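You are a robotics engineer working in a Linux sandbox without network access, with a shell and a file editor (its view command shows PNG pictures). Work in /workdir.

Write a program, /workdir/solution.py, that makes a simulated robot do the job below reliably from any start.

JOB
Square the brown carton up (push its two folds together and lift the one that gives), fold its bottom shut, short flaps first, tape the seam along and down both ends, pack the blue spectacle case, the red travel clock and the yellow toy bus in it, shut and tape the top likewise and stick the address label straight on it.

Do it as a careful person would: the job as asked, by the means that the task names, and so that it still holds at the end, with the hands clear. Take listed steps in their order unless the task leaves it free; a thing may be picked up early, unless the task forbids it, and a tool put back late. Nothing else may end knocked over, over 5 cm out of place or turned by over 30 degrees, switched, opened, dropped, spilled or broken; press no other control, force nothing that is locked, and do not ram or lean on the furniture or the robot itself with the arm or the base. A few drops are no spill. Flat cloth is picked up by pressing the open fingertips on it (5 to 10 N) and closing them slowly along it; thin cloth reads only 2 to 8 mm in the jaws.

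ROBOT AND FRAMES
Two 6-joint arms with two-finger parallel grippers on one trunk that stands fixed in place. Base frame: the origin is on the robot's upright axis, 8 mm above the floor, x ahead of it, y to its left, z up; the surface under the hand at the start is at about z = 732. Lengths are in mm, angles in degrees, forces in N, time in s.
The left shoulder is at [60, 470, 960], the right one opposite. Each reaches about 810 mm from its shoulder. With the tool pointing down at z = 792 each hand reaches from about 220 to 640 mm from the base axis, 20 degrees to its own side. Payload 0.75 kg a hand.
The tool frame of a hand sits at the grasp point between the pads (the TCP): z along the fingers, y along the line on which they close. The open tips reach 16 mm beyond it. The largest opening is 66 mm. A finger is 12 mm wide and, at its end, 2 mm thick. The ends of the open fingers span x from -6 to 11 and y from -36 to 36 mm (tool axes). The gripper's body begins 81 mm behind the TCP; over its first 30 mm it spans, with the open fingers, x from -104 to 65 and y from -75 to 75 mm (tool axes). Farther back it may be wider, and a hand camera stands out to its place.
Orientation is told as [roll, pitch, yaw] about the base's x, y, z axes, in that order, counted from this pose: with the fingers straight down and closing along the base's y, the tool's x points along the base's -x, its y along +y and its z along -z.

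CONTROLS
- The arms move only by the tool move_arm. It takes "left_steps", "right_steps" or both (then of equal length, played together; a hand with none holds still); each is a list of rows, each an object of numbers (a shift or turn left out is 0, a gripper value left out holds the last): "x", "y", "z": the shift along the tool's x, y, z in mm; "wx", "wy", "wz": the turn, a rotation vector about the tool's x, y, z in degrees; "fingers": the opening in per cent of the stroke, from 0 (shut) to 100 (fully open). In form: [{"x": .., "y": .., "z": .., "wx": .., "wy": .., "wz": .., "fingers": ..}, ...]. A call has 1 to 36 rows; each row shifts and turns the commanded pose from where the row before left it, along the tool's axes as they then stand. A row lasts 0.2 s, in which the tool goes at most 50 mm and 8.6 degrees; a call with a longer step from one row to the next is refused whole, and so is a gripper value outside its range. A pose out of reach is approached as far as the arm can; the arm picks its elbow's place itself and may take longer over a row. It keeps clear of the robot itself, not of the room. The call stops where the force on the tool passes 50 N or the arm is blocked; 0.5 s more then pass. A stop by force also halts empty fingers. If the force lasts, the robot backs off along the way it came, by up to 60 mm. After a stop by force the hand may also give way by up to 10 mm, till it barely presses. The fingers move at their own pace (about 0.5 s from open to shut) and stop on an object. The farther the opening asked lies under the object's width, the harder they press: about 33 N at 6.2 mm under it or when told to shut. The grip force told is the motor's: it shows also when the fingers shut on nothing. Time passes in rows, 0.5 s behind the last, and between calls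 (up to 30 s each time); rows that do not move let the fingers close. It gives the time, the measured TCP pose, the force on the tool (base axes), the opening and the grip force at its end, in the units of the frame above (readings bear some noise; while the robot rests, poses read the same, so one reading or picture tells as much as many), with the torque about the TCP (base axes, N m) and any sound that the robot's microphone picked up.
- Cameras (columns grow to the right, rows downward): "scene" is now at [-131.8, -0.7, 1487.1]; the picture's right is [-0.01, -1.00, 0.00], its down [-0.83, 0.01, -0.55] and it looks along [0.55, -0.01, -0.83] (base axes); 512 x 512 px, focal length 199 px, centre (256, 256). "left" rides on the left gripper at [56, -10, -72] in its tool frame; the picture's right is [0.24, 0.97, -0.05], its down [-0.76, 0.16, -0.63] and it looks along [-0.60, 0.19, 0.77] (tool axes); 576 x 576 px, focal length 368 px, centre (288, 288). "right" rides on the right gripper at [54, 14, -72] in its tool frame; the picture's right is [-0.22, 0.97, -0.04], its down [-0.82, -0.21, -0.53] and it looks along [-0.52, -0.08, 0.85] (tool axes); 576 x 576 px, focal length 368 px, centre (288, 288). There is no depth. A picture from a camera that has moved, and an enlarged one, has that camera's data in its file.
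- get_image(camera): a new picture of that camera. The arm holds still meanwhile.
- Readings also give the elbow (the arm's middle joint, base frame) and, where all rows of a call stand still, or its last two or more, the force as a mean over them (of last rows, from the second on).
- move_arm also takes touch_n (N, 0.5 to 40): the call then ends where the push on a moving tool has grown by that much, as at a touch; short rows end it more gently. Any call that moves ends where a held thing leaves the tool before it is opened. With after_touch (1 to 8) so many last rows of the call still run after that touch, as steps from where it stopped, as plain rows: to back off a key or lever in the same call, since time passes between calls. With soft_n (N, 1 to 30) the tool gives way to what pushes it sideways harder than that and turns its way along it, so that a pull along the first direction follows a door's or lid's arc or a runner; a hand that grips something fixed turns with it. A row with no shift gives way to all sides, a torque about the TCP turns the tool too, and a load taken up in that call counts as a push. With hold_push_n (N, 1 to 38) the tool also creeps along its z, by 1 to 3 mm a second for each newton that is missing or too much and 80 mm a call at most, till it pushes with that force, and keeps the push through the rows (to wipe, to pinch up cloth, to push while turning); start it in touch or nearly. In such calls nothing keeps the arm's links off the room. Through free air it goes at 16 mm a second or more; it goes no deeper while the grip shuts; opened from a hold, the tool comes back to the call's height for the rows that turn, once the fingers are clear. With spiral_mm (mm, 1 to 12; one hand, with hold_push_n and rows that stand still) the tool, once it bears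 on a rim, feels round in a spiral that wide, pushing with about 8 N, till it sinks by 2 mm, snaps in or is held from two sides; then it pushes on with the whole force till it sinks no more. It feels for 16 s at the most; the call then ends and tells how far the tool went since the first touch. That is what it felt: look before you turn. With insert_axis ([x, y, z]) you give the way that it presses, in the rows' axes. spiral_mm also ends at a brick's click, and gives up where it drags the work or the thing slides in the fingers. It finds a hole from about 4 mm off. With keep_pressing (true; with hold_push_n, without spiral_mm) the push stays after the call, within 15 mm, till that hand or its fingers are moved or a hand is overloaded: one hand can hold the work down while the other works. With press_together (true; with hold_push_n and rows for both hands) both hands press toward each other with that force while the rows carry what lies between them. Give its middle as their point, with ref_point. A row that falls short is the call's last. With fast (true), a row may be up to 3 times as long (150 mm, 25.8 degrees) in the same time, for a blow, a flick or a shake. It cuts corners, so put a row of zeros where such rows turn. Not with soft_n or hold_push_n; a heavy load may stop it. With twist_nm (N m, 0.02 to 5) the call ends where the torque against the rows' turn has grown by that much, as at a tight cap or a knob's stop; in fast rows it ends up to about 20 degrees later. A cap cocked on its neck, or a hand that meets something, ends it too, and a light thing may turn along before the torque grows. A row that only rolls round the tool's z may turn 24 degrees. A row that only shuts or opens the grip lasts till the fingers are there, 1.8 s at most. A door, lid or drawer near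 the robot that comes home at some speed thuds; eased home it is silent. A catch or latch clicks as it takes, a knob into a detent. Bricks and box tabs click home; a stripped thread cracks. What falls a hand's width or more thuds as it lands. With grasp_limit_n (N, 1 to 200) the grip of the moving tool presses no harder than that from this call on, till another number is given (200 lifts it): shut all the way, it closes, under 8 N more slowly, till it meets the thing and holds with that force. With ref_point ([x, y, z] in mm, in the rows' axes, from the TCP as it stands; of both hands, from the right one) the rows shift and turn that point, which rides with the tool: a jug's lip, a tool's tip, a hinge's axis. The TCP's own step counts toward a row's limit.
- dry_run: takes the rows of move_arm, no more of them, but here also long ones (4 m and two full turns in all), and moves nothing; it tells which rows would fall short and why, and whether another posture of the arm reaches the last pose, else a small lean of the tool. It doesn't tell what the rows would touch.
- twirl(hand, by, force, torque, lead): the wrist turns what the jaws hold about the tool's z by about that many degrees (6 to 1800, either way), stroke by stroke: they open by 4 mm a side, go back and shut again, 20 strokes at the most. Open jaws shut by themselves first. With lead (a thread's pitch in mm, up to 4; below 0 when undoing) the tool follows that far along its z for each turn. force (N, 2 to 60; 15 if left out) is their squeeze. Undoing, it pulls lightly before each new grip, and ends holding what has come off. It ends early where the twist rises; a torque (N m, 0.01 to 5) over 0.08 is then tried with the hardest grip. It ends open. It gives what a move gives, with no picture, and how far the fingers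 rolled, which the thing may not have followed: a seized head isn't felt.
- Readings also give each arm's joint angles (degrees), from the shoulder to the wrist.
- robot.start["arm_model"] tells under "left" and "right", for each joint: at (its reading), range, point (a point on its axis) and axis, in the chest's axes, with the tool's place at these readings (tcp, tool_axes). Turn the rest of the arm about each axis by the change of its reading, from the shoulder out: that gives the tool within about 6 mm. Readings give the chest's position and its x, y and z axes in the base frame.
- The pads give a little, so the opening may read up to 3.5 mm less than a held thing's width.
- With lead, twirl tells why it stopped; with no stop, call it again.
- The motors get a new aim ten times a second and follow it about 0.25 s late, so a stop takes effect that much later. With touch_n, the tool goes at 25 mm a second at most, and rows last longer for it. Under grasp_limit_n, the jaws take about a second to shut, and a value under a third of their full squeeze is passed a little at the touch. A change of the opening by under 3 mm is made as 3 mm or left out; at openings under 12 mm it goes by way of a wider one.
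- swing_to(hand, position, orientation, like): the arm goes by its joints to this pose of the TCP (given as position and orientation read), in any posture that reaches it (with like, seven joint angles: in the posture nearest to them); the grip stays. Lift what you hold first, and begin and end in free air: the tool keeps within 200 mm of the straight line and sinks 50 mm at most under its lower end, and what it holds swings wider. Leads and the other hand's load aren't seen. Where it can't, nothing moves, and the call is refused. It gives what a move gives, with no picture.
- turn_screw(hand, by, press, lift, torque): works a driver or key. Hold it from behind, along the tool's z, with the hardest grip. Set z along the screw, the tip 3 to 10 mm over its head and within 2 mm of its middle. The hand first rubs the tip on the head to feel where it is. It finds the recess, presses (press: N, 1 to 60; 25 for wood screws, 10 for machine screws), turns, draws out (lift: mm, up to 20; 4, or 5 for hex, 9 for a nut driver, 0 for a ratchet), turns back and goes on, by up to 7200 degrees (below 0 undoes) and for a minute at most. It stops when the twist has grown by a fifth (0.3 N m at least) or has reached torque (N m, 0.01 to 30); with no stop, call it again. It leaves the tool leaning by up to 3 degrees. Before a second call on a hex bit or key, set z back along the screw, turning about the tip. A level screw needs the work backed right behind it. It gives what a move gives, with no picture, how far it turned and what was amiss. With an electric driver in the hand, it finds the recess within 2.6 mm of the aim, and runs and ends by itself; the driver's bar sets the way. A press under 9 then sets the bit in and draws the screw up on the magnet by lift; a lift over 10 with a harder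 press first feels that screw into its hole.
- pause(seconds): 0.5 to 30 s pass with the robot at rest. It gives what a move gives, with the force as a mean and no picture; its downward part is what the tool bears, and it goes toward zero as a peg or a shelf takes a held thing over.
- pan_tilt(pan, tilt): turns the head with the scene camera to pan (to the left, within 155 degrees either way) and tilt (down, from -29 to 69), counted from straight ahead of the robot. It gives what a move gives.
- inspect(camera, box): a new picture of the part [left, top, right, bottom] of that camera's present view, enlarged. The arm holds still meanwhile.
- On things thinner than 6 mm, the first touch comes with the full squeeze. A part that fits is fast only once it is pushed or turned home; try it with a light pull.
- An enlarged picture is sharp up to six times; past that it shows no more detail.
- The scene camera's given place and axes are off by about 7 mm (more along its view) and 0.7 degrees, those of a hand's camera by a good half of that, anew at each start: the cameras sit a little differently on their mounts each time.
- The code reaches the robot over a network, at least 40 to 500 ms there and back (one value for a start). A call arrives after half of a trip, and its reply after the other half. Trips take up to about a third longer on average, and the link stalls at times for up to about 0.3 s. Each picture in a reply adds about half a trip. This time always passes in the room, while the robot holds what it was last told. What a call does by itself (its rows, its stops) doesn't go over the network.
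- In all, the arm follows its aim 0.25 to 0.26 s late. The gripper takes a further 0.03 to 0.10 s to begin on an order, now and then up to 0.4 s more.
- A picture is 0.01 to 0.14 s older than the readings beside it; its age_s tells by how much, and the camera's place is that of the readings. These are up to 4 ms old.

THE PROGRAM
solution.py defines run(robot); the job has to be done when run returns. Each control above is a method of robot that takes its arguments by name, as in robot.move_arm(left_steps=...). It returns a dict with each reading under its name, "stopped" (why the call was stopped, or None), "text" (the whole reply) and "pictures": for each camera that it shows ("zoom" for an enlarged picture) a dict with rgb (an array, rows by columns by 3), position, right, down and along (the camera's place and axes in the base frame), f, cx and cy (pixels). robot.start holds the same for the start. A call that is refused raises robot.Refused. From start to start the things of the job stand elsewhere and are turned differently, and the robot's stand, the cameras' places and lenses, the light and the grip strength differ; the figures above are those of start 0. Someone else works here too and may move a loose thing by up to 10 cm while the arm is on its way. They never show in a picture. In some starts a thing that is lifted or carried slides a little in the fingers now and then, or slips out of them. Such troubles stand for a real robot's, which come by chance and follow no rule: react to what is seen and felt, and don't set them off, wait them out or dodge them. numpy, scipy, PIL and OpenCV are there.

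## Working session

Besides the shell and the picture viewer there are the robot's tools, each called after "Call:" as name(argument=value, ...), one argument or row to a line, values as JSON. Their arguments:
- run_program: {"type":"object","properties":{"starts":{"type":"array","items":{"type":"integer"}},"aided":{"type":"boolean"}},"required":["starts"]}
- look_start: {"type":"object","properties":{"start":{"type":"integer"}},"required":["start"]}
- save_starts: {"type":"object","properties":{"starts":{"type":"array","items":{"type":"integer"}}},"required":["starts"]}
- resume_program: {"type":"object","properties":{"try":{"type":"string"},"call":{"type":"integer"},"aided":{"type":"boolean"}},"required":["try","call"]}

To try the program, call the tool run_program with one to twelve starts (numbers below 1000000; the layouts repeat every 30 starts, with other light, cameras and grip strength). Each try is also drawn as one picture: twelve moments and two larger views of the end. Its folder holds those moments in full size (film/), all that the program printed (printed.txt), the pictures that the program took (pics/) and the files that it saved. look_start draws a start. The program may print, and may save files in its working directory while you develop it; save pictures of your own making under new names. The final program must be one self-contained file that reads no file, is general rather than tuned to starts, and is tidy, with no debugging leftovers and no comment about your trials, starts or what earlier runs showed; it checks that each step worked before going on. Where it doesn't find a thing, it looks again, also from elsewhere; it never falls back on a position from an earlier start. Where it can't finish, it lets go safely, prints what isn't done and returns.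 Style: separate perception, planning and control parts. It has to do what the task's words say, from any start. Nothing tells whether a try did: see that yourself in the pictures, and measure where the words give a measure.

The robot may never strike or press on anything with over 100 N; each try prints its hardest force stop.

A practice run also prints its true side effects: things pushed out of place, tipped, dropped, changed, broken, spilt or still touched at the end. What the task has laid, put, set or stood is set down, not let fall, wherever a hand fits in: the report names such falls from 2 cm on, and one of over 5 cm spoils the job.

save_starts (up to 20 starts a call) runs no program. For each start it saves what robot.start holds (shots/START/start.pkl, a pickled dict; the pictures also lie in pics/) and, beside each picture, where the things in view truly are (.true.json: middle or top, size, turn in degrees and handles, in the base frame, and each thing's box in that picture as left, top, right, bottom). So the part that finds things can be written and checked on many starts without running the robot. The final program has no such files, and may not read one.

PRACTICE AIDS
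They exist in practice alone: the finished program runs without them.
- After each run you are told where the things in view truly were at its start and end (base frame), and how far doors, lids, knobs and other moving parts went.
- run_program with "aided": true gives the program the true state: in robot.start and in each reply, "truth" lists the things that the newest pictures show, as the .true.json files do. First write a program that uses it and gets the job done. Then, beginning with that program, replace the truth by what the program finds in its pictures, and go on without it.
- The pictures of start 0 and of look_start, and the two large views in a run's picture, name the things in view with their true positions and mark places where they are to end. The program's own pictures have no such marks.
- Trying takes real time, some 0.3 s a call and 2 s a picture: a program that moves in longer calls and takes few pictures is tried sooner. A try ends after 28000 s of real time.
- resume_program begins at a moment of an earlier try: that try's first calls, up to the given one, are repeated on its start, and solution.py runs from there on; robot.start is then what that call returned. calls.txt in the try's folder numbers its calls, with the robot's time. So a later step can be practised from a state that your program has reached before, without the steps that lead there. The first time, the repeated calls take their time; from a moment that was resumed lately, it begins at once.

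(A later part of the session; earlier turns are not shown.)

```bash
cd /workdir && cat src/n_hands.py src/p_job.py src/y_main.py src/z_dev.py build.py
```

```text
ITEM_WEIGHT = 0.8 * UP


class Worker:
    """The skills that the steps of the job share: going about safely, and looking again."""

    HEAD = (-15, 53)

    def __init__(self, robot):
        self.rig = Rig(robot)
        self.arms = self.rig.arms
        self.scene = Scene(self.rig.calibration, self.rig.view)
        self.stood_back = False

    def room(self, side, width=WIDEST, load=(), but=(), carton=True):
        """The room that the things on the table and the other arm leave for one arm."""
        boxes = self.scene.boxes(but) + [self.scene.top()] + self.arms[OTHER[side]].boxes()
        return Room(side, boxes + [self.scene.carton.box] * carton, width, load)

    def gap_to_other(self, side, pose):
        return Room(side, self.arms[OTHER[side]].boxes()).gaps(self.arms[side].inverse(pose)).min()

    def travel(self, side, pose, width=None, push=NO_PUSH, **room):
        """Take a hand through free air to a pose."""
        arm = self.arms[side]
        if self.gap_to_other(side, pose) < 5:
            self.park(OTHER[side])
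        for _ in range(3):
            path = self.room(side, max(arm.width, width or 0), **room).route(arm.q, pose)
            arrived = self.rig.move(**{side: [Goal(step, width, push) for step in path]})
            if arrived and (arm.sure or self.rig.swing(side, pose, push)):
                return
        raise Trouble(f'the {side} hand does not get to its place')

    def travel_both(self, poses, width):
        for side in sorted(poses, key=lambda side: -self.gap_to_other(side, poses[side])):
            self.travel(side, poses[side], width)

    def shift(self, shifts, width=None, **options):
        """Move hands straight by so much from where they are meant to be."""
        return self.rig.move(**options, **{side: Goal(self.arms[side].aim.shifted(shift), width)
                                           for side, shift in shifts.items()})

    def park(self, *sides):
        for side in sides:
            if self.arms[side].pose.gap(PARKED[side])[0] > 20:
                self.travel(side, PARKED[side])

    def from_elsewhere(self, look, free_hands=()):
        """Repeat a look till it finds something: with the hands out of the way, then with the head turned."""
        found = look()
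        self.stood_back = not found
        if not found:
            self.park(*free_hands)
            found = look()
        if not found:
            for pan in (14, -14):
                self.rig.turn_head(self.HEAD[0] + pan, self.HEAD[1])
                found = found or look()
            self.rig.turn_head(*self.HEAD)
        return found

    def find(self, kind, free_hands=SIDES):
        thing = self.from_elsewhere(lambda: self.scene.look_for(kind) or self.scene.look_for(kind, 320), free_hands)
        if not thing:
            raise Trouble(f'the {kind.name} is nowhere to be seen')
        return thing

    def find_carton(self, guess, free_hands=SIDES, **latitude):
        self.scene.carton = guess
        carton = self.from_elsewhere(lambda: self.scene.look_at_carton(guess, **latitude), free_hands)
        if not carton:
            raise Trouble('the carton is not to be seen in the shape that it should have')
        return carton

    def unmoved(self, seen, planned):
        """Whether the last look left both a thing and the hands where they were expected."""
        moved, turned = seen.gap(planned)
        return moved < 10 and turned < 8 and not self.stood_back

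    def survey(self):
        if not self.from_elsewhere(lambda: self.scene.survey() is None):
            raise Trouble(f'the {self.scene.survey()} is nowhere to be seen')

    def drag(self, plans):
        """Slide something over the table under the shut fingers, from each hand's first pose to its last."""
        self.travel_both({side: start.shifted(30 * UP) for side, (start, _) in plans.items()}, 0)
        goals = {}
        for side, (start, end) in plans.items():
            pull = 2.5 * (end.p - start.p) / max(start.gap(end)[0], 20) - 6 * UP
            goals[side] = [start, Goal(start, None, -6 * UP), Goal(end, None, pull), end, end.shifted(20 * UP)]
        self.rig.move(step=10, **goals)
        self.shift(dict.fromkeys(plans, 80 * UP))

    def holds(self, side, thing):
        return abs(self.arms[side].width - thing.size[1] + 3) < 9

    def pick_up(self, thing, grasp):
        """Take an item in the left hand; False if it has been moved meanwhile or is not caught."""
        pose = thing.pose @ grasp
        self.travel('left', pose.shifted(60 * UP), WIDEST)
        seen = self.find(thing.kind)
        if not self.unmoved(seen.pose, thing.pose):
            return False
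        pose = seen.pose @ grasp
        self.rig.move(step=8, left=[pose.shifted(40 * UP), pose])
        if self.arms['left'].shortfall[2] > -6:
            self.rig.grip('left', 0)
        self.rig.move(step=12, left=Goal(pose.shifted(50 * UP), None, ITEM_WEIGHT))
        return self.holds('left', seen) and self.arms['left'].width < WIDEST - 2

    def put_aside(self, kind):
        """Bring an item to a free place on the left, within easy reach."""
        for _ in range(6):
            thing = self.find(kind)
            plan = plan_aside(self.scene, thing)
            if not plan:
                shift = 70 * unit((self.arms['left'].shoulder - thing.middle) * (1, 1, 0))
                top = thing.pose.shifted(thing.size * UP)
                nearer = plan_drag('left', top, top.shifted(shift), self.scene.boxes(but=[kind]))
                if not nearer:
                    break
                self.drag({'left': nearer.option})
                self.scene.things[kind] = thing._replace(pose=thing.pose.shifted(shift))
            elif self.pick_up(thing, plan.option[0]):
                grasp, place = plan.option
                pose, load = place @ grasp, [grasp.local(edge_points(box_corners(*thing.box[1:])))]
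                self.travel('left', pose.shifted(30 * UP), push=ITEM_WEIGHT, load=load, but=[kind])
                if self.holds('left', thing):
                    self.rig.move(step=6, left=pose.shifted(-UP))
                    self.rig.grip('left', WIDEST)
                    self.shift({'left': 60 * UP}, step=12)
                    self.scene.things[kind] = thing._replace(pose=place)
                    self.find(kind)
                    return
        raise Trouble(f'the {kind.name} cannot be picked up')

    def show_fingers(self):
        """Show the fingertips to the head's camera in several postures."""
        seen = dict.fromkeys(SIDES, 0)
        for pair in SHOWN:
            poses = {side: tip_pose(place[:3], tool_axes(*place[3:])) for side, place in zip(SIDES, pair)}
            poses = {side: pose for side, pose in poses.items()
                     if Room(side, self.scene.boxes()).gaps(self.arms[side].inverse(pose)).min() > 25}
            if len(poses) < 2 or min(seen.values()) >= 5:
                continue
            self.travel_both(poses, WIDEST)
            left, right = (arm.tip for arm in self.arms.values())
            picture = self.rig.raw_view((left + right) / 2, norm(left - right) / 2 + 100)
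            for side, arm in self.arms.items():
                seen[side] += self.rig.calibration.see_fingers(picture, side, arm.q_read, arm.width)
        if min(seen.values()) < 2:
            raise Trouble('the fingertips are not to be seen')
        self.rig.calibration.solve()

    def touch_table(self, side, near):
        arm, plan = self.arms[side], plan_touch(self.scene, side, near)
        if not plan:
            return
        first = 8 if self.rig.calibration.touches else 28
        self.travel(side, plan.option[0].shifted(45 * UP), 0)
        for height in range(first, -40, -4):
            before = arm.tip[2]
            self.rig.move(step=12, **{side: plan.option[0].shifted(height * UP)})
            if before - arm.tip[2] < 1.5 and arm.shortfall[2] < -3.5:
                self.rig.calibration.touches.append((side, arm.q_read))
                self.rig.calibration.solve()
                break
        self.rig.move(**{side: plan.option[0].shifted(45 * UP)})

    def get_ready(self):
        """Find the things, and bring camera, arms and table into one frame."""
        for side in SIDES:
            self.rig.swing(side, PARKED[side])
        self.rig.turn_head(*self.HEAD)
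        self.survey()
        self.show_fingers()
        for side, places in (('right', ((380, -40), (330, -480))), ('left', ((330, 260), (340, 0)))):
            for near in places:
                self.touch_table(side, near)
            self.park(side)
        if not self.rig.calibration.touches:
            raise Trouble('the table is not to be felt')
        self.survey()


# ======================================================================================
# The job
# ======================================================================================

class Squaring(Worker):
    """Opening the flat carton into a square tube."""

    def slide_flat_carton(self, place):
        """With both hands, or a part of the way with the right hand where the left cannot reach."""
        carton, boxes = self.scene.carton, self.scene.boxes()
        plans = {side: plan_drag(side, dragged_at(carton, side), dragged_at(place, side), boxes) for side in SIDES}
        if plans['left'].slack < 0.5:
            place = carton._replace(base=carton.base.toward(place.base, 0.7))
            spots = [dragged_at(each, 'left').toward(dragged_at(each), 0.6) for each in (carton, place)]
            plans = {'right': plan_drag('right', *spots, boxes)}
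        if not plans['right']:
            raise Trouble('the flat carton is out of reach')
        self.drag({side: plan.option for side, plan in plans.items()})
        self.scene.carton = place

    def make_room(self):
        """Bring the flat carton to where both hands can open it, with what is in the way put aside."""
        for _ in range(9):
            carton = self.find_carton(self.scene.carton, shear=0)
            place, in_the_way = plan_flat_place(self.scene)
            log('room', f0([*(dragged_at(place).p - dragged_at(carton).p)[:2], place.base.yaw - carton.base.yaw]), *[k.name.split()[1] for k in in_the_way])
            if in_the_way:
                self.put_aside(in_the_way[0])
            elif place is not carton:
                self.slide_flat_carton(place)
            else:
                return carton
        raise Trouble('the flat carton does not come to where it can be opened')

    def press_folds(self, grips, carton, corners, force, down=0.0, step=10):
        """Lead the folds through some shapes of the carton while pushing them together."""
        goals = {side: [] for side in grips}
        for corner in corners:
            shape = carton._replace(corner=corner)
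            push = force * shape.tube.R @ unit(LENGTH * EX + WIDTH * shape.across)
            pushes = {'left': push * (1, 1, 0) - 3 * UP, 'right': -push - down * UP}
            for side, grip in grips.items():
                goals[side].append(Goal(grip.pose(shape), None, pushes[side]))
        return self.rig.move(step=step, rest=1, **goals)

    def open_folds(self, grips, carton):
        """Push the folds together and lift the right one, harder and harder; False if it does not give."""
        for back, step in ((8, 6), (-2, 3)):
            self.rig.move(step=step, left=Goal(grips['left'].pose(carton, back), None, -UP),
                          right=grips['right'].pose(carton, back))
        self.press_folds(grips, carton, [carton.corner], 6, step=4)
        for force in range(10, 36, 4):
            if not self.press_folds(grips, carton, [max(carton.corner, 25)], force, step=6):
                break
            span = norm(np.subtract(*(grip.edge(self.arms[side].pose) for side, grip in grips.items())))
            if span < LENGTH + WIDTH - 5:
                return True
        self.press_folds(grips, carton, [carton.corner], 5)
        self.rig.move(step=10, **{side: [grip.pose(carton, 10), grip.pose(carton, 10, 60)]
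                                  for side, grip in grips.items()})
        return False

    def overbend(self, grips, carton):
        """Carry the right fold on, far past square, since the creases spring back."""
        self.press_folds(grips, carton, np.linspace(max(carton.corner, 25), HALF_OPEN, 4), 8)
        carton = plan_bending_place(self.scene, carton, grips['right'], self.scene.boxes()).option or carton
        right = {'right': grips['right']}
        self.press_folds({'left': BACKSTOP, **right}, carton, (HALF_OPEN, 75, PAST_SQUARE), 7, down=2)
        self.press_folds({'left': BACKSTOP, **right}, carton, [PAST_SQUARE], 5, down=14)
        self.rig.move(left=[BACKSTOP.pose(carton, *away) for away in ((5, 20), (20, 100), (110, 140))])
        self.press_folds(right, carton, (105, 120, OVERBENT), 4, down=12)
        self.rig.move(step=10, right=[grips['right'].pose(carton._replace(corner=corner), 0, up)
                                      for corner, up in ((125, 0), (110, 0), (95, 3), (85, 10), (85, 70))])
        return carton._replace(corner=80.0)

    def square_up(self):
        for _ in range(5):
            planned = self.make_room()
            grips = plan_opening(planned, self.scene.boxes()).option
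            self.travel_both({side: grip.pose(planned, 12, 35) for side, grip in grips.items()}, WIDEST)
            carton = self.find_carton(planned, shear=0)
            if self.unmoved(carton.base, planned.base):
                opened = self.open_folds(grips, carton)
                carton = self.find_carton(self.overbend(grips, carton) if opened else carton, shear=20 * opened)
                if carton.corner > 70:
                    return
        raise Trouble('the carton does not open up square')


Job = Squaring


# ------------------------------------------------------------------ development harness
import pickle, json, base64, time, sys, zlib
from PIL import Image
LOG=open('log.txt','w',buffering=1)
def f1(v): return np.round(np.asarray(v, float), 1).tolist()
def f0(v): return np.round(np.asarray(v, float)).astype(int).tolist()
def log(*a): print(*a,file=LOG)
def plain(o):
    return pickle.dumps(o)
class Spy:
    def __init__(s,robot,n=0):
        s.r=robot; s.n=n; s.start=robot.start; s.Refused=robot.Refused; s.T={}; s.t=robot.start.get('clock',0); s.fresh={}
    def __getattr__(s,name):
        def call(**k):
            try: r=getattr(s.r,name)(**k)
            except s.Refused as e:
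                s.n+=1; log(f'#{s.n} REFUSED',name,e); raise
            s.n+=1; s.t=r.get('clock',s.t)
            t=r.get('truth') or []
            if r.get('pictures'):
                s.fresh={x['name']:x for x in (t['things'] if isinstance(t,dict) else t)}; s.T.update(s.fresh)
            extra=[l for l in r['text'].split('\n') if 'reach' in l or 'heard' in l]
            if r['stopped'] or extra: log(f'#{s.n} !!',name,(r['stopped'] or '')[:150],[e[:170] for e in extra])
            return r
        return call
def short(n): return ''.join(w[0] for w in n.split()[2:])
def truth_line(T):
    c=T.get('brown carton',{})
    return ' '.join(f"{short(n)}={t['now']:.0f}" for n,t in sorted(T.items()) if 'now' in t and abs(t['now'])>1.5)+f" {c.get('centre','')} {c.get('yaw','')} {c.get('tilt','')}"
def save_pic(rig,p,tag):
    name=f'p{rig.robot.n:03d}_{tag}'
    Image.fromarray(p.rgb).save(name+'.png')
    pickle.dump(dict(cam=tuple(p.camera),f=p.focal,c=p.centre,hidden=np.packbits(p.hidden) if getattr(p,'hidden',None) is not None else None,truth=rig.robot.fresh,table=rig.calibration.table,errors=rig.calibration.errors,
        arms={h:(a.q_read,a.width) for h,a in rig.arms.items()}),open(name+'.pkl','wb'))
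_raw,_view,_move=Rig.raw_view,Rig.view,Rig.move
def _raw2(s,*a):
    p=_raw(s,*a)
    if sys._getframe(1).f_code.co_name!='view': save_pic(s,p,'raw')
    return p
def _view2(s,*a):
    p=_view(s,*a); f=sys._getframe(1); tag=f.f_code.co_name.strip('<>_'); save_pic(s,p,tag); log(f'#{s.robot.n} t={s.robot.t:.0f} view {tag}<{f.f_back.f_code.co_name}',truth_line(s.robot.fresh)); return p
def _move2(s,*a,**k):
    ok=_move(s,*a,**k); f=sys._getframe(1)
    if f.f_code.co_name=='grip': f=f.f_back
    if f.f_code.co_name!='travel' or max(norm(x.shortfall) for h,x in s.arms.items() if h in k)>8:
        log(f'#{s.robot.n} {f.f_code.co_name}',*[f"{h[0].upper()} {f0(x.tip)} sf{f0(x.shortfall)} F{f0(x.force)} w{x.width:.0f}".replace(', ',',') for h,x in s.arms.items() if h in k])
    return ok
_view2.__name__='view'
Rig.raw_view,Rig.view,Rig.move=_raw2,_view2,_move2

class _P(pickle.Pickler):
    def persistent_id(s,o):
        if isinstance(o,Spy): return 'robot'
        if isinstance(o,Kind) or (isinstance(o,type) and globals().get(o.__name__) is o): return next(k for k,v in globals().items() if v is o)
class _U(pickle.Unpickler):
    def persistent_load(s,k): return s.spy if k=='robot' else globals()[k]
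def checkpoint(job,name):
    job.rig.wide_view.rgb=job.rig.wide_view.rgb[:,:1]*0
    with open(f'cp_{name}.pkl','wb') as f: _P(f).dump((job.rig.robot.n,job.__dict__))
    log(f'== {name} done #{job.rig.robot.n} t={job.rig.robot.t:.0f}')
_look=Scene.look_at_carton; _quality=Edges.quality
def _quality2(s,l):
    r=_quality(s,l); s.last=r; Edges.last=r; return r
def _look2(s,*a,**k):
    c=_look(s,*a,**k); pickle.dump([[tuple(x.base),*x[1:]] for x in (a[0],c or a[0])]+[k],open(f'p{s.view.__self__.robot.n:03d}.fit','wb'))
    log('  carton q=%.2f len=%.0f'%Edges.last,*((f0(c.panels()[0].corners().mean(0)),'yaw %.1f corner %.1f'%(c.base.yaw,c.corner),f0(c.flaps)) if c else ('NONE',))); return c
Scene.look_at_carton=_look2; Edges.quality=_quality2
def run(robot):
    import io, traceback
    spy=Spy(robot); job=Job(spy)
    if STATE:
        u=_U(io.BytesIO(zlib.decompress(base64.b64decode(STATE)))); u.spy=spy; spy.n,d=u.load(); job.__dict__.update(d)
    for name in DEV_STEPS:
        try: (getattr(job,name) if hasattr(job,name) else lambda: globals()[name](job))()
        except Exception as e:
            log(traceback.format_exc()); print('FAILED',name,f'#{spy.n}',repr(e)[:150]); break
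        checkpoint(job,name)
"""build.py final | build.py step,step,... [RUN CHECKPOINT] [extra.py]"""
import sys,glob,zlib,base64,re
a=sys.argv[1:]; extra=''.join(open(x).read() for x in a if x.endswith('.py')); a=[x for x in a if not x.endswith('.py')]
s=''.join(open(f).read() for f in sorted(glob.glob('/workdir/src/[a-y]_*.py')))
if a[0]!='final':
    st=''
    if len(a)>1:
        d=glob.glob(f'/workdir/runs/{a[1]}')[0]; st=base64.b64encode(zlib.compress(open(f'{d}/cp_{a[2]}.pkl','rb').read())).decode()
        print(d,re.findall(f'== {a[2]} done (#\\d+)',open(d+'/log.txt').read()))
    s+=open('/workdir/src/z_dev.py').read()+extra+f'\nSTATE={st!r}\n'
    if ':' in a[0]:
        lo,hi=a[0].split(':'); s+=f'_N=[n for n,_ in Job.STEPS]\nDEV_STEPS=_N[_N.index({lo!r}) if {lo!r} else 0:_N.index({hi!r})+1 if {hi!r} else None]\n'
    else: s+=f'DEV_STEPS={a[0].split(",")!r}\n'
open('/workdir/solution.py','w').write(s.rstrip()+'\n'); compile(s,'solution.py','exec')
```

```bash
cd /workdir && ls dev && cat dev/sim.py dev/stubs.py dev/cp.py dev/sub.py dev/l.sh dev/plot.py dev/lib.py
```

```text
base.py
calfit.py
calfit2.py
caltest.py
cp.py
db.pkl
design.py
e1.py
e10.py
e11.py
e12.py
e13.py
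e14.py
e15.py
e16.py
e17.py
e18.py
e19.py
e2.py
e20.py
e21.py
e22.py
e23.py
e24.py
e3.py
e30.py
e31.py
e4.py
e5.py
e6.py
e7.py
e8.py
e9.py
fake.py
fing.py
ident.py
ident2.py
ident3.py
ident4.py
kin0.py
l.sh
lib.py
lib0.py
maps.py
mkdb.py
mont.py
plot.py
sim.py
stubs.py
sub.py
t_survey.py
"""kinematic dry run on the true layouts: sim.py STEPS STARTS [-v]"""
import sys,time,traceback,types; sys.path.insert(0,'/workdir/dev')
import lib
from lib import *
DB=pickle.load(open('/workdir/dev/db.pkl','rb')); V='-v' in sys.argv
SAID=[]
lib.log=print if V else (lambda *a:SAID.append(' '.join(map(str,a))) if a[0] in os.environ.get('SAY','').split() else None); lib.truth_line=lambda T:''; lib.print=lib.log
Kinematics.lead=lambda s,q,m,p:np.zeros(6)
class Fake:
    class Refused(Exception): pass
    def __init__(s,st):
        s.start=pickle.load(open(f'/workdir/shots/{st}/start.pkl','rb')); s.fresh={}; s.rows=0; s.notes=[]; s.z=DB[st]['z']
        s.q={h:six(s.start[h+'_joint angles']) for h in SIDES}; s.p={h:Kinematics(h).forward(s.q[h]) for h in SIDES}; s.w=dict.fromkeys(SIDES,66.); s.start=s.rep()
    def rep(s):
        r=dict(s.start); r['pictures']=dict.fromkeys(('zoom','scene'),s.start['pictures']['scene']); r['stopped']=None; r['text']='heard: rip\nheard: snap'
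        for h in SIDES:
            p=Kinematics(h).forward(s.q[h]); p=p.shifted(UP*max(0,s.z-p.at(TIP)[2]))
            r[h+'_position']=list(p.p); r[h+'_orientation']=list(Rotation.from_matrix(p.R@TOOL_DOWN).as_euler('xyz',degrees=True)); r[h+'_joint angles']=np.insert(s.q[h],2,0); r[h+'_gripper_width']=s.w[h]
        return r
    def where(s): return '>'.join(f.name for f in traceback.extract_stack() if '_all' in f.filename and f.name!='move')
    def put(s,h,p,near,jump):
        K=Kinematics(h); q=K.inverse(p,near); s.p[h]=p
        if K.margin(q)<-3: s.notes.append(f'REACH {h} {s.where()}'); lib.log('reach',f0(q))
        elif jump and np.abs(q-s.q[h]).max()>35: s.notes.append(f'JUMP {h} {s.where()}')
        s.q[h]=q
    def swing_to(s,hand,position,orientation,like): s.put(hand,Pose(vec(*position),R_from_rpy(orientation)),six(like),False); return s.rep()
    def move_arm(s,**k):
        n=max(len(k.get(h+'_steps',[])) for h in SIDES); s.rows+=n+4
        for i in range(n):
            hs=[h for h in SIDES if h+'_steps' in k]
            for h in hs:
                r=k[h+'_steps'][i]; s.put(h,s.p[h]@Pose(vec(*[r.get(a,0) for a in 'xyz']),from_rotvec([r.get('w'+a,0) for a in 'xyz'])),s.q[h],True)
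                if 'fingers' in r: s.w[h]=r['fingers']*.66
            if s.job.scene.feeder and i%2==(n-1)%2:
                for h in hs:
                    o=Kinematics(OTHER[h]); qo=s.q[OTHER[h]]; g=Room(h,s.job.scene.fixtures()+hand_boxes(o.forward(qo))[:4]+o.links(qo),s.w[h]).gaps(s.q[h])
                    if g.min()<2: s.notes.append(f"HIT {h} {'leaflet feeder label plate rail motor bracket camera upper fore'.split()[g.argmin()]} {s.where()}")
        return s.rep()
    def inspect(s,**k): return {'pictures':s.rep()['pictures']}
    get_image=inspect
    def __getattr__(s,n): return lambda **k:s.rep()
def make(st):
    job=Job(Fake(st)); job.rig.robot.job=job; d=DB[st]; sc=job.scene; z=d['z']
    def survey():
        for n,v in d.items():
            if n.isupper(): k=getattr(lib,n); sc.things[k]=Thing(k,upright(v[0],v[1],z,v[2]),vec(v[3],v[3],v[4]),0)
        sc.feeder=Box(sc.things[LABEL].pose, vec(-36, -60, 0), vec(86, 60, FEEDER_HEIGHT)); sc.carton=Carton.flat(upright(*d['carton'][:2],z,d['carton'][2]))
    def look(guess,**k): sc.carton=guess; return guess
    sc.survey=survey; sc.look_for=lambda k,*a,**kw:sc.things[k]; sc.look_at_carton=look
    c=job.rig.calibration; c.table=z; c.see_fingers=lambda *a:True; c.solve=lambda:None
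    job.rig.turn_head(0,0); survey()
    exec(open('/workdir/dev/stubs.py').read(),{**vars(lib),'job':job,'sc':sc})
    return job
def one(st):
    SAID.clear(); job=make(st); t=time.time(); names=sys.argv[1].split(','); out=''
    if ':' in names[0]:
        N=[n for n,_ in Job.STEPS]; lo,hi=names[0].split(':'); names=N[N.index(lo) if lo else 0:N.index(hi)+1 if hi else None]
    if names[0]!='get_ready': [job.rig.swing(h,PARKED[h]) for h in SIDES]
    for n in names:
        try: getattr(job,n)(); lib.log('==',n,f0(job.scene.carton.base.p[:2]),round(job.scene.carton.base.yaw))
        except Trouble as e: out=f'TROUBLE {e} @'+'>'.join(f.name for f in traceback.extract_tb(e.__traceback__)[1:]); break
    c=job.scene.carton.base
    return f'{st} {time.time()-t:.0f}s sim{job.rig.robot.rows*.2:.0f} {f0([*c.p[:2],c.yaw])} {" ".join(SAID)} {out} '+'; '.join(dict.fromkeys(job.rig.robot.notes))
if __name__=='__main__':
    import multiprocessing as mp
    S=range(30) if sys.argv[2]=='all' else eval(sys.argv[2]+',')
    for r in (map(one,S) if V else mp.Pool(2).imap(one,S)): print(r,flush=True)
job.holds=lambda *a:True
import sys; sys.path.insert(0,'/workdir/dev')
import lib
from lib import *
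class _U(pickle.Unpickler):
    def persistent_load(s,k): return None if k=='robot' else getattr(lib,k)
def load_job(run,name):
    n,d=_U(open(glob.glob(f'/workdir/runs/{run}/cp_{name}.pkl')[0],'rb')).load(); j=Job.__new__(Job); j.__dict__.update(d); return j
def sub(f,a,b,n=1):
    import glob
    f=glob.glob('/workdir/src/'+f+'*')[0]; s=open(f).read(); assert s.count(a)>=1 and (n==0 or s.count(a)==n),(f,s.count(a),a); open(f,'w').write(s.replace(a,b))
def between(f,a,b,new):
    import glob
    f=glob.glob('/workdir/src/'+f+'*')[0]; s=open(f).read(); i=s.index(a); j=s.index(b,i+1) if b else len(s); open(f,'w').write(s[:i]+new+s[j:])
#!/bin/bash
# l.sh RUNGLOB [from-checkpoint]
for d in /workdir/runs/$1; do echo "## $(basename $d)"; if [ -n "$2" ] && grep -q "== $2 done" $d/log.txt; then sed -n "/== $2 done/,\$p" $d/log.txt; else cat $d/log.txt; fi | grep -v '^    \|^Traceback' | sed 's/view look_at_carton<_look2/view/; s/\.0\([],  ]\)/\1/g; s/, /,/g' | cut -c1-200; done
from lib import *
def plot(sc,extra=(),label='',k=2.6,hands=()):
    im=np.full((int(750/k),int(1250/k),3),255,np.uint8); px=lambda P:np.round(np.stack([(500-P[...,1])/k,(830-P[...,0])/k],-1)).astype(np.int32)
    def hull(P,c): cv2.polylines(im,[cv2.convexHull(px(P))],True,c,1,cv2.LINE_AA)
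    hull(sc.things[TABLE].solids()[0],(150,150,150))
    for b in sc.fixtures(): hull(b.corners(),(0,0,0))
    for kk,c in ((GUN,(255,0,0)),(CASE,(0,0,255)),(BUS,(200,160,0)),(CLOCK,(255,0,0)),(LABEL,(0,150,150))):
        if kk in sc.things:
            for s in sc.things[kk].solids(): hull(s,c)
    hull(sc.carton.box.corners(),(150,80,0))
    for e in extra: hull(e,(0,170,0))
    for h in SIDES: cv2.circle(im,tuple(px(Kinematics(h).shoulder)),int(590/k),(200,200,255),1)
    cv2.putText(im,label,(3,16),0,0.55,(0,0,0),1); return im
"""exec the src modules into the importing namespace"""
import glob, sys, pickle, json, os
_src=''.join(open(f).read() for f in sorted(glob.glob('/workdir/src/[a-y]_*.py')))
open('/workdir/tmp/_all.py','w').write(_src)
exec(compile(_src,'/workdir/tmp/_all.py','exec'))
from PIL import Image
np.set_printoptions(precision=2,suppress=True,linewidth=200)
def R_from_rpy(rpy): return Rotation.from_euler('xyz', rpy, degrees=True).as_matrix() @ TOOL_DOWN
def six(q7): return np.array(q7, float)[[0, 1, 3, 4, 5, 6]]
def f1(v): return np.round(np.asarray(v, float), 1).tolist()
def montage(ims,cols,path='/workdir/tmp/m.png'):
    h=max(i.shape[0] for i in ims); w=max(i.shape[1] for i in ims); rows=-(-len(ims)//cols)
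    m=np.zeros((rows*h,cols*w,3),np.uint8)
    for k,i in enumerate(ims):
        if i.ndim==2: i=np.dstack([i]*3)
        m[k//cols*h:k//cols*h+i.shape[0],k%cols*w:k%cols*w+i.shape[1]]=i
    Image.fromarray(m).save(path)
def load_pic(path,errors=None):
    d=pickle.load(open(path[:-4]+'.pkl','rb')); p=Picture(np.array(Image.open(path[:-4]+'.png')),Pose(*d['cam']),d['f'],d['c'])
    if errors is not None: p=p.corrected(errors)
    p.hidden=np.zeros((512,512),bool) if d['hidden'] is None else np.unpackbits(d['hidden']).reshape(512,512)>0; p.d=d
    return p
def f0(v): return np.round(np.asarray(v, float)).astype(int).tolist()
def crop(p,c,half,n=400,im=None):
    u=p.project(c); h=half*p.scale(vec(*c)); M=np.array([[n/2/h,0,n/2-u[0]*n/2/h],[0,n/2/h,n/2-u[1]*n/2/h]]); return cv2.warpAffine(p.rgb if im is None else im,M,(n,n),flags=cv2.INTER_CUBIC)
def layout(s):
    from maps import tr
    T=tr(s%30)
    for f in glob.glob(f'/workdir/runs/047_start{s%30}/p00[6-9]*.pkl'): T.update(pickle.load(open(f,'rb'))['truth'])
    return T
def errors47(s): return np.array(eval([l for l in open(f'/workdir/runs/047_start{s}/log.txt') if l.startswith('[')][-1]))
def draw(im,p,lines,col=(0,255,0),k=1):
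    for a,b in zip(p.project(lines.points-lines.along*.3),p.project(lines.points+lines.along*.3)): cv2.line(im,tuple(np.round(((a+.5)*k-.5)*8).astype(int)),tuple(np.round(((b+.5)*k-.5)*8).astype(int)),col,1,cv2.LINE_AA,3)
```

View /workdir/start0/pics/000_scene.png

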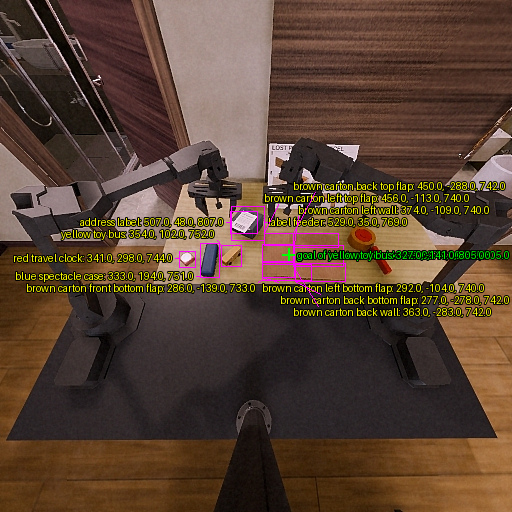

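```bash
cd /workdir && cat > dev/layouts.py <<'E'
import sys; sys.argv=['x','none','0']
from sim import *
from plot import plot
ims=[]
for st in range(30):
    j=make(st); ims.append(plot(j.scene,label=str(st),k=4.2))
montage(ims,5)
E
cd dev && python3 layouts.py; cd ..; ls runs | tail -12; bash dev/l.sh '050_start23' get_ready | head -70
```

```text
047_start27
047_start4
047_start6
047_start9
048_start0
048_start12
048_start14
048_start8
049_start12
050_start16
050_start23
050_start8
## 050_start23
== get_ready done #58 t=89
#59 t=89 view    
  carton q=0.32 len=3445 [468,-142,746] yaw -124.4 corner 2 [0,0,0,0]
room [-87,-2,24] bus
#60 t=89 view look_for<find  [462,-142,746] -124 0
#62 t=107 view look_for<find bw=178 lw=2 [462,-142,746] -124 0
#63 pick_up L [327,-60,761] sf[3,1,0] F[0,-1,1] w66
#64 pick_up L [327,-60,760] sf[3,1,1] F[0,0,4] w36
#65 pick_up L [329,-62,813] sf[2,2,-3] F[1,0,-2] w35
#67 put_aside L [380,324,760] sf[0,0,-1] F[-1,-1,2] w35
#68 put_aside L [380,324,760] sf[0,0,-1] F[0,-1,1] w66
#69 shift L [381,325,820] sf[-1,-1,0] F[0,0,-2] w66
#70 t=123 view look_for<find    
#71 t=123 view    
  carton q=0.33 len=3444 [468,-142,746] yaw -124.4 corner 2 [0,0,0,0]
room [-87,-2,24]
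#73 drag R [381,-144,773] sf[1,1,0] F[0,0,-2] w66
#74 shift R [383,-143,844] sf[-1,-1,-1] F[-1,0,-2] w66
#75 t=142 view bw=178 lw=2 [381,-141,746] -106 0
  carton q=0.34 len=3252 [387,-141,746] yaw -106 corner 2 [0,0,0,0]
room [0,0,0]
== make_room done #75 t=142
grips {'left': FoldGrip(side='left',lean=28,roll=0),'right': FoldGrip(side='right',lean=20,roll=180)}
#78 square_up L [420,-26,746] sf[-1,-3,0] F[-7,11,10] w65 R [315,-390,750] sf[1,1,0] F[0,0,1] w66
#79 square_up L [423,-28,747] sf[-6,-10,-1] F[-10,15,10] w64 R [318,-380,749] sf[1,1,1] F[-1,-1,1] w66
#80 press_folds L [417,-36,746] sf[1,0,0] F[3,2,0] w66 R [319,-382,750] sf[0,0,0] F[-2,-4,0] w66
span 350.07340803980503
#81 press_folds L [420,-33,746] sf[-2,-4,0] F[4,8,0] w66 R [321,-373,803] sf[1,4,1] F[-2,-10,0] w66
force 8 span 349.5230993119019
#82 press_folds L [421,-32,747] sf[-3,-4,-1] F[5,10,3] w66 R [322,-370,805] sf[0,2,0] F[-4,-11,1] w66
force 12 span 347.8982854455481
#83 press_folds L [418,-36,749] sf[-1,0,-2] F[4,13,-1] w66 R [322,-367,805] sf[0,-2,0] F[-5,-12,2] w66
force 16 span 340.5911386397483
#84 t=166 view square_up<run bw=153 lw=27 [381,-140,748] -106 1
#85 press_folds L [415,-39,748] sf[2,2,-2] F[1,2,-2] w66 R [341,-299,875] sf[0,-4,-3] F[-3,-4,2] w66
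span 290.97400761842204
#86 t=170 view square_up<run bw=109 lw=71 rw=71 [378,-145,749] -106 2
bend place [389,-64,744] -94.0
#87 press_folds L [386,-62,748] sf[3,2,-1] F[1,2,-2] w66 R [373,-258,884] sf[2,-2,0] F[-2,-3,5] w66
span 231.44209654303998
#88 t=174 view square_up<run bw=78 lw=102 rw=102 [370,-173,750] -94 2
#89 press_folds L [386,-62,748] sf[3,2,0] F[2,-1,-1] w66 R [373,-258,884] sf[2,-3,0] F[0,0,11] w66
#90 square_up L [399,69,880] sf[-1,1,-2] F[1,-1,-1] w66
#91 t=177 view square_up<run bw=79 lw=101 rw=101 [370,-174,746] -94 0
#92 press_folds R [380,-177,847] sf[1,-2,-2] F[-3,-4,16] w66
#93 t=181 view square_up<run bw=45 lw=135 rw=135 [373,-166,746] -95 0
#94 square_up R [374,-279,935] sf[0,1,1] F[1,2,-2] w66
#95 t=185 view bw=98 lw=82 rw=82 [374,-165,746] -94 0
  carton q=0.36 len=3794 [379,-165,746] yaw -94 corner 82.2 [0,0,0,0]
== square_up done #95 t=185
```

View /workdir/tmp/m.png

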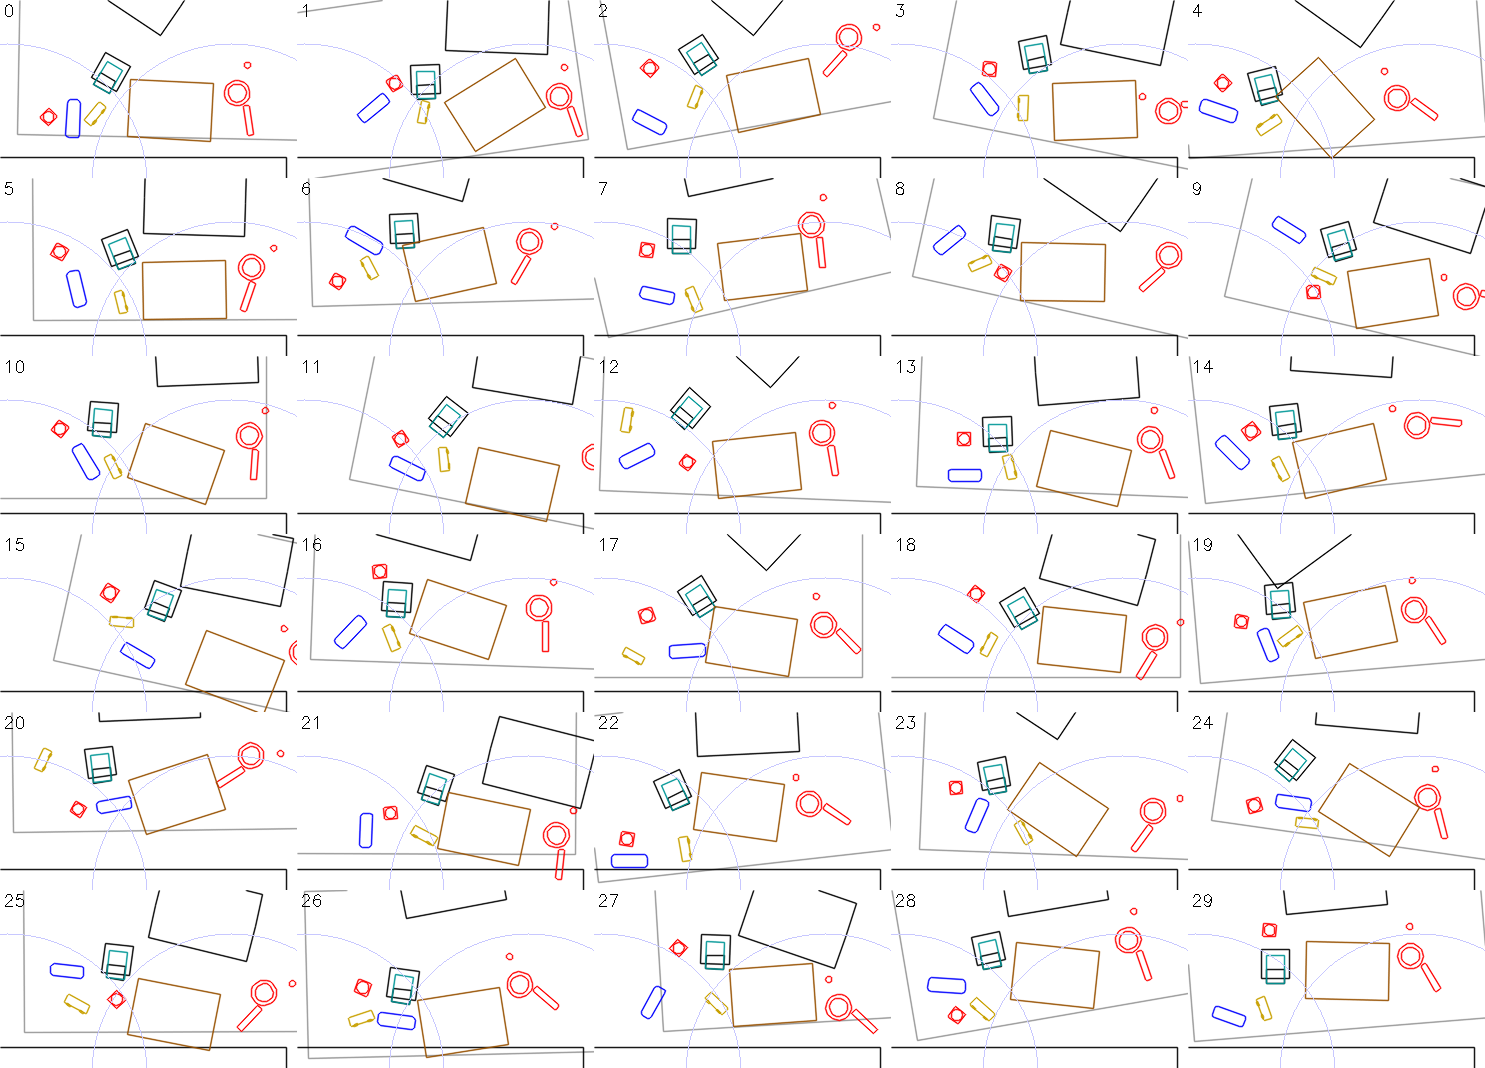

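```bash
cd /workdir && wc -c dev/e1[3-9].py dev/e2[0-4].py dev/e4.py && cat dev/e13.py dev/e14.py dev/e15.py dev/e16.py | cut -c1-220
```

```text
 1781 dev/e13.py
 2486 dev/e14.py
 1520 dev/e15.py
 1671 dev/e16.py
 1623 dev/e17.py
 1608 dev/e18.py
 1511 dev/e19.py
 1532 dev/e20.py
 1605 dev/e21.py
 1577 dev/e22.py
  911 dev/e23.py
 1063 dev/e24.py
 1183 dev/e4.py
20071 total
def run(robot):
    b=Bot(robot); z0=731
    b.snap('scene','s0'); b.snap('left','l0'); b.snap('right','r0')
    def state(tag,z=True):
        b.snap('left',tag+'l'); b.snap('right',tag+'r')
        if z: b.zoom([400,-160,z0+170],200,tag)
        print(tag,[b.T[f'brown carton {n} bottom flap']['now'] for n in ('left','right','back','front')],b.T['brown carton back wall']['now'],np.round((b.T['brown carton']['centre']-C)@E+[0,72,47]),*[b.T['brown carton'][
    C=(np.array(b.T['brown carton']['centre'])+b.T['brown carton back wall']['centre'])/2; C[2]=z0+168
    E=Rz(b.T['brown carton']['yaw']); ex,ey=E[:,:2].T
    RR={'left':frame(-up+0.3*ex,x=-ey),'right':frame(-up,x=-ey)}
    def at(h,depth,w,gap=4):
        R=RR[h]; s=-SIDE[h]; yy=R[:,1]*np.sign(R[:,1]@ex)*-s
        inner=C+s*ex*(108.5+gap-w*abs(yy@ex))-up*depth+10*ey
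        return (inner-yy*w/2-16*R[:,2],R,w)
    b.move(**{h:(b.cmd[h][0]+up*30,) for h in SIDE})
    b.move(**{h:at(h,-55,66,8) for h in SIDE})
    def path(L,**k):
        o={h:((b.cmd[h][0]-b.meas(h)[0])*[1,1,0]+oz[h]*up,b.cmd[h][1]@b.meas(h)[1].T) for h in SIDE}
        b.move(**{h:[(at(h,*a)[0]+o[h][0],o[h][1]@at(h,*a)[1],at(h,*a)[2]) for a in L] for h in SIDE},step=6,turn=5,hold=2,**k)
    oz={h:(b.cmd[h][0]-b.meas(h)[0])[2] for h in SIDE}
    path([(-42,66,8)])
    oz={h:(b.cmd[h][0]-b.meas(h)[0])[2] for h in SIDE}
    state('a0',0)
    path([(27,66,8)]); state('a1')
    path([(27,58,6),(27,50,4),(27,40,2),(27,30,0)]); state('a2',0)
    path([(27,20,0)]); state('a3',0)
    path([(27,13,0)]); state('a4',0)
    path([(27,0,-4)]); state('a5')
    path([(27,30,5),(27,60,8),(-45,60,8)]); state('a6')
def run(robot):
    b=Bot(robot); z0=731
    b.snap('scene','s0'); b.snap('left','l0'); b.snap('right','r0')
    def state(tag,z=True):
        b.snap('left',tag+'l'); b.snap('right',tag+'r')
        if z: b.zoom([400,-160,z0+170],200,tag)
        print(tag,[b.T.get(f'brown carton {n} bottom flap',{}).get('now') for n in ('left','right','back','front')],b.T['brown carton back wall']['now'],np.round((b.T['brown carton']['centre']-C)@E+[0,72,50]),*[b.T['brow
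    C0=np.array([394,-182,z0+171.]); C=np.array([375,-100,z0+171.]); E=Rz(-50); ex,ey=E[:,:2].T
    b.move(**{h:(b.cmd[h][0]+up*15,) for h in SIDE})
    b.move(**{h:(C+Rz(13)@(b.cmd[h][0]-C0),Rz(13)@b.cmd[h][1]) for h in SIDE},step=12)
    b.move(**{h:(b.cmd[h][0]-up*13,) for h in SIDE},step=5); state('m0',0)
    b.move(**{h:[(b.cmd[h][0]+SIDE[h]*15*ex,None,50),(None,),(b.cmd[h][0]+SIDE[h]*15*ex+70*up,)] for h in SIDE},step=10); state('m1',0)
    C[:2]=((np.array(b.T['brown carton']['centre'])+b.T['brown carton back wall']['centre'])/2)[:2] if b.r['clock'] else C[:2]; E=Rz(b.T['brown carton']['yaw'] if b.r['clock'] else -50); ex,ey=E[:,:2].T; print(C,ex)
    RR={'left':frame(-up+0.9*ex-0.3*ey,x=-up),'right':frame(-up-0.5*ex+0.15*ey,x=-up)}
    RR={h:frame(R[:,2],y=ey*np.sign(R[:,1]@ey)) for h,R in RR.items()}
    def at(h,th,r=48,off=0,dz=0):
        R=RR[h]; s=SIDE[h]
        return (tcp(C-s*8*ex+s*ey*(70-r*sn(th)+(8+off)*cs(th))+up*(dz+r*cs(th)+(7+off)*sn(th)),R),R,0)
    b.move(**{h:(b.cmd[h][0]+up*50-SIDE[h]*ex*60,) for h in SIDE})
    for h in SIDE: b.swing(h,*at(h,0,48,25,60)[:2])
    b.move(**{h:at(h,0,48,25) for h in SIDE})
    o={h:(b.cmd[h][0]-b.meas(h)[0],b.cmd[h][1]@b.meas(h)[1].T) for h in SIDE}
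    def path(L,**k):
        b.move(**{h:[(at(h,*a)[0]+o[h][0],o[h][1]@at(h,*a)[1],0) for a in L] for h in SIDE},step=8,turn=5,hold=2,**k)
    path([(0,),(15,),(30,),(45,)]); state('a0',0)
    path([(60,),(75,),(90,),(100,)]); state('a1')
    path([(70,),(50,),(30,48,10),(20,48,10,40)]); state('a2')
    g=b.T['red tape gun'] if 'red tape gun' in b.T else None
    print(g)
    b.swing('right',[400,-520,1000],frame(-up,x=[-1,0,0])); b.snap('right','g0'); b.snap('scene','s1')
    print(b.T.get('red tape gun'))
    RL=frame(-up+0.8*ex,x=-up); L=C-45*ex
    b.go('left',tcp(L+75*up,RL),RL,66); b.go('left',tcp(L+60*up,RL),RL,66); b.settle('left',tcp(L+60*up,RL),RL)
    b.by('left',-58*up,step=8,hold=2); state('b0')
def run(robot):
    b=Bot(robot); z0=731
    C=np.array([304,-112,z0+171.]); E=Rz(-37); ex,ey=E[:,:2].T
    def state(tag,z=True):
        b.snap('left',tag+'l')
        if z: b.zoom([340,-130,z0+170],200,tag)
        print(tag,[b.T.get(f'brown carton {n} bottom flap',{}).get('now') for n in ('left','right','back','front')],np.round((b.T['brown carton inside']['top']-C)@E),b.T['brown carton inside']['yaw'],*[np.round(b.force(h
    b.by('left',up*100,step=10); b.snap('scene','s0'); state('a0',0)
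    if b.r['clock']: C[:2]=b.T['brown carton inside']['top'][:2]; E=Rz(b.T['brown carton inside']['yaw']); ex,ey=E[:,:2].T
    b.swing('right',[480,-520,1000],frame(-up,x=[-1,0,0])); b.snap('right','g0')
    print(b.T.get('red tape gun'))
    RL=frame(-up+0.6*ex,x=-up); L=C-35*ex
    b.go('left',tcp(L+85*up,RL),RL,66); b.go('left',tcp(L+62*up,RL),RL,66); b.settle('left',tcp(L+62*up,RL),RL)
    for k in range(4):
        b.by('left',-(25 if k==0 else 12)*up,step=8,hold=3); state(f'b{k}',k==3); b.st('left')
    g=b.T.get('red tape gun',{'yaw':-35,'handles':[[570,-500,760]]}); G=Rz(g['yaw']); gx,gy=G[:,0],G[:,1]
    H=np.array(g['handles'][0])+45*gx
    R=frame(-up,x=-gx)
    b.swing('right',H+120*up,R)
    b.go('right',H+60*up,R,48); b.settle('right',H+60*up,R)
    b.by('right',-62*up,step=15); b.grip('right',0); b.st('right','grip')
    b.by('right',250*up-80*gx,step=25); b.st('right','lift'); b.snap('right','r2'); b.snap('scene','s2')
    print(b.T.get('red tape gun'),b.meas('right'))
def run(robot):
    b=Bot(robot); z0=731
    C=np.array([304,-108,z0+171.]); E=Rz(-38); ex,ey=E[:,:2].T
    def state(tag,z=True):
        b.snap('left',tag+'l')
        if z: b.zoom([340,-130,z0+170],220,tag)
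        print(tag,[b.T.get(f'brown carton {n} bottom flap',{}).get('now') for n in ('back','front')],np.round((b.T['brown carton']['centre']-C)@E+[0,72,50]),b.T['brown carton']['yaw'],*[np.round(b.force(h)@E) for h in SI
    b.snap('scene','s0')
    for k in range(2):
        b.by('left',-25*up-6*ex,step=8,hold=3); state(f'b{k}',0); b.st('left')
    G=Rz(-40); gx,gy=G[:,0],G[:,1]
    H=np.array([554,-499,760])+45*gx
    R=frame(-up,x=-gx)
    b.go('right',H+100*up,R,48); b.go('right',H+60*up,R,48); b.settle('right',H+60*up,R)
    b.by('right',-68*up,step=15); b.grip('right',0); b.st('right','grip')
    b.by('right',330*up-80*gx,step=25); b.st('right','lift'); b.snap('right','r2'); b.snap('scene','s2')
    g=b.T.get('red tape gun'); print(g); mp,mR=b.meas('right')
    if g: print((g['centre']-mp)@mR,(g['handles'][0]-mp)@mR)
    M=Ry(-46)@G.T@R; roller=np.array([188,-31,2.])
    def pose(P,pitch):
        Gn=E@Ry(-pitch)@np.column_stack([[0,0,-1],[1,0,0],[0,-1,0]])
        return (C+E@np.array(P,float)-Gn@roller,Gn@M)
    b.swing('right',*pose([180,0,0],0)); b.move(right=pose([160,0,-45],0)); b.settle('right',*pose([160,0,-45],0)); state('c0'); b.snap('right','r3')
    g=b.T.get('red tape gun'); print(g); mp,mR=b.meas('right')
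    if g: print((g['centre']-mp)@mR,(g['handles'][0]-mp)@mR,(g['centre']-C)@E,(g['handles'][0]-C)@E)
    b.st('right')
```

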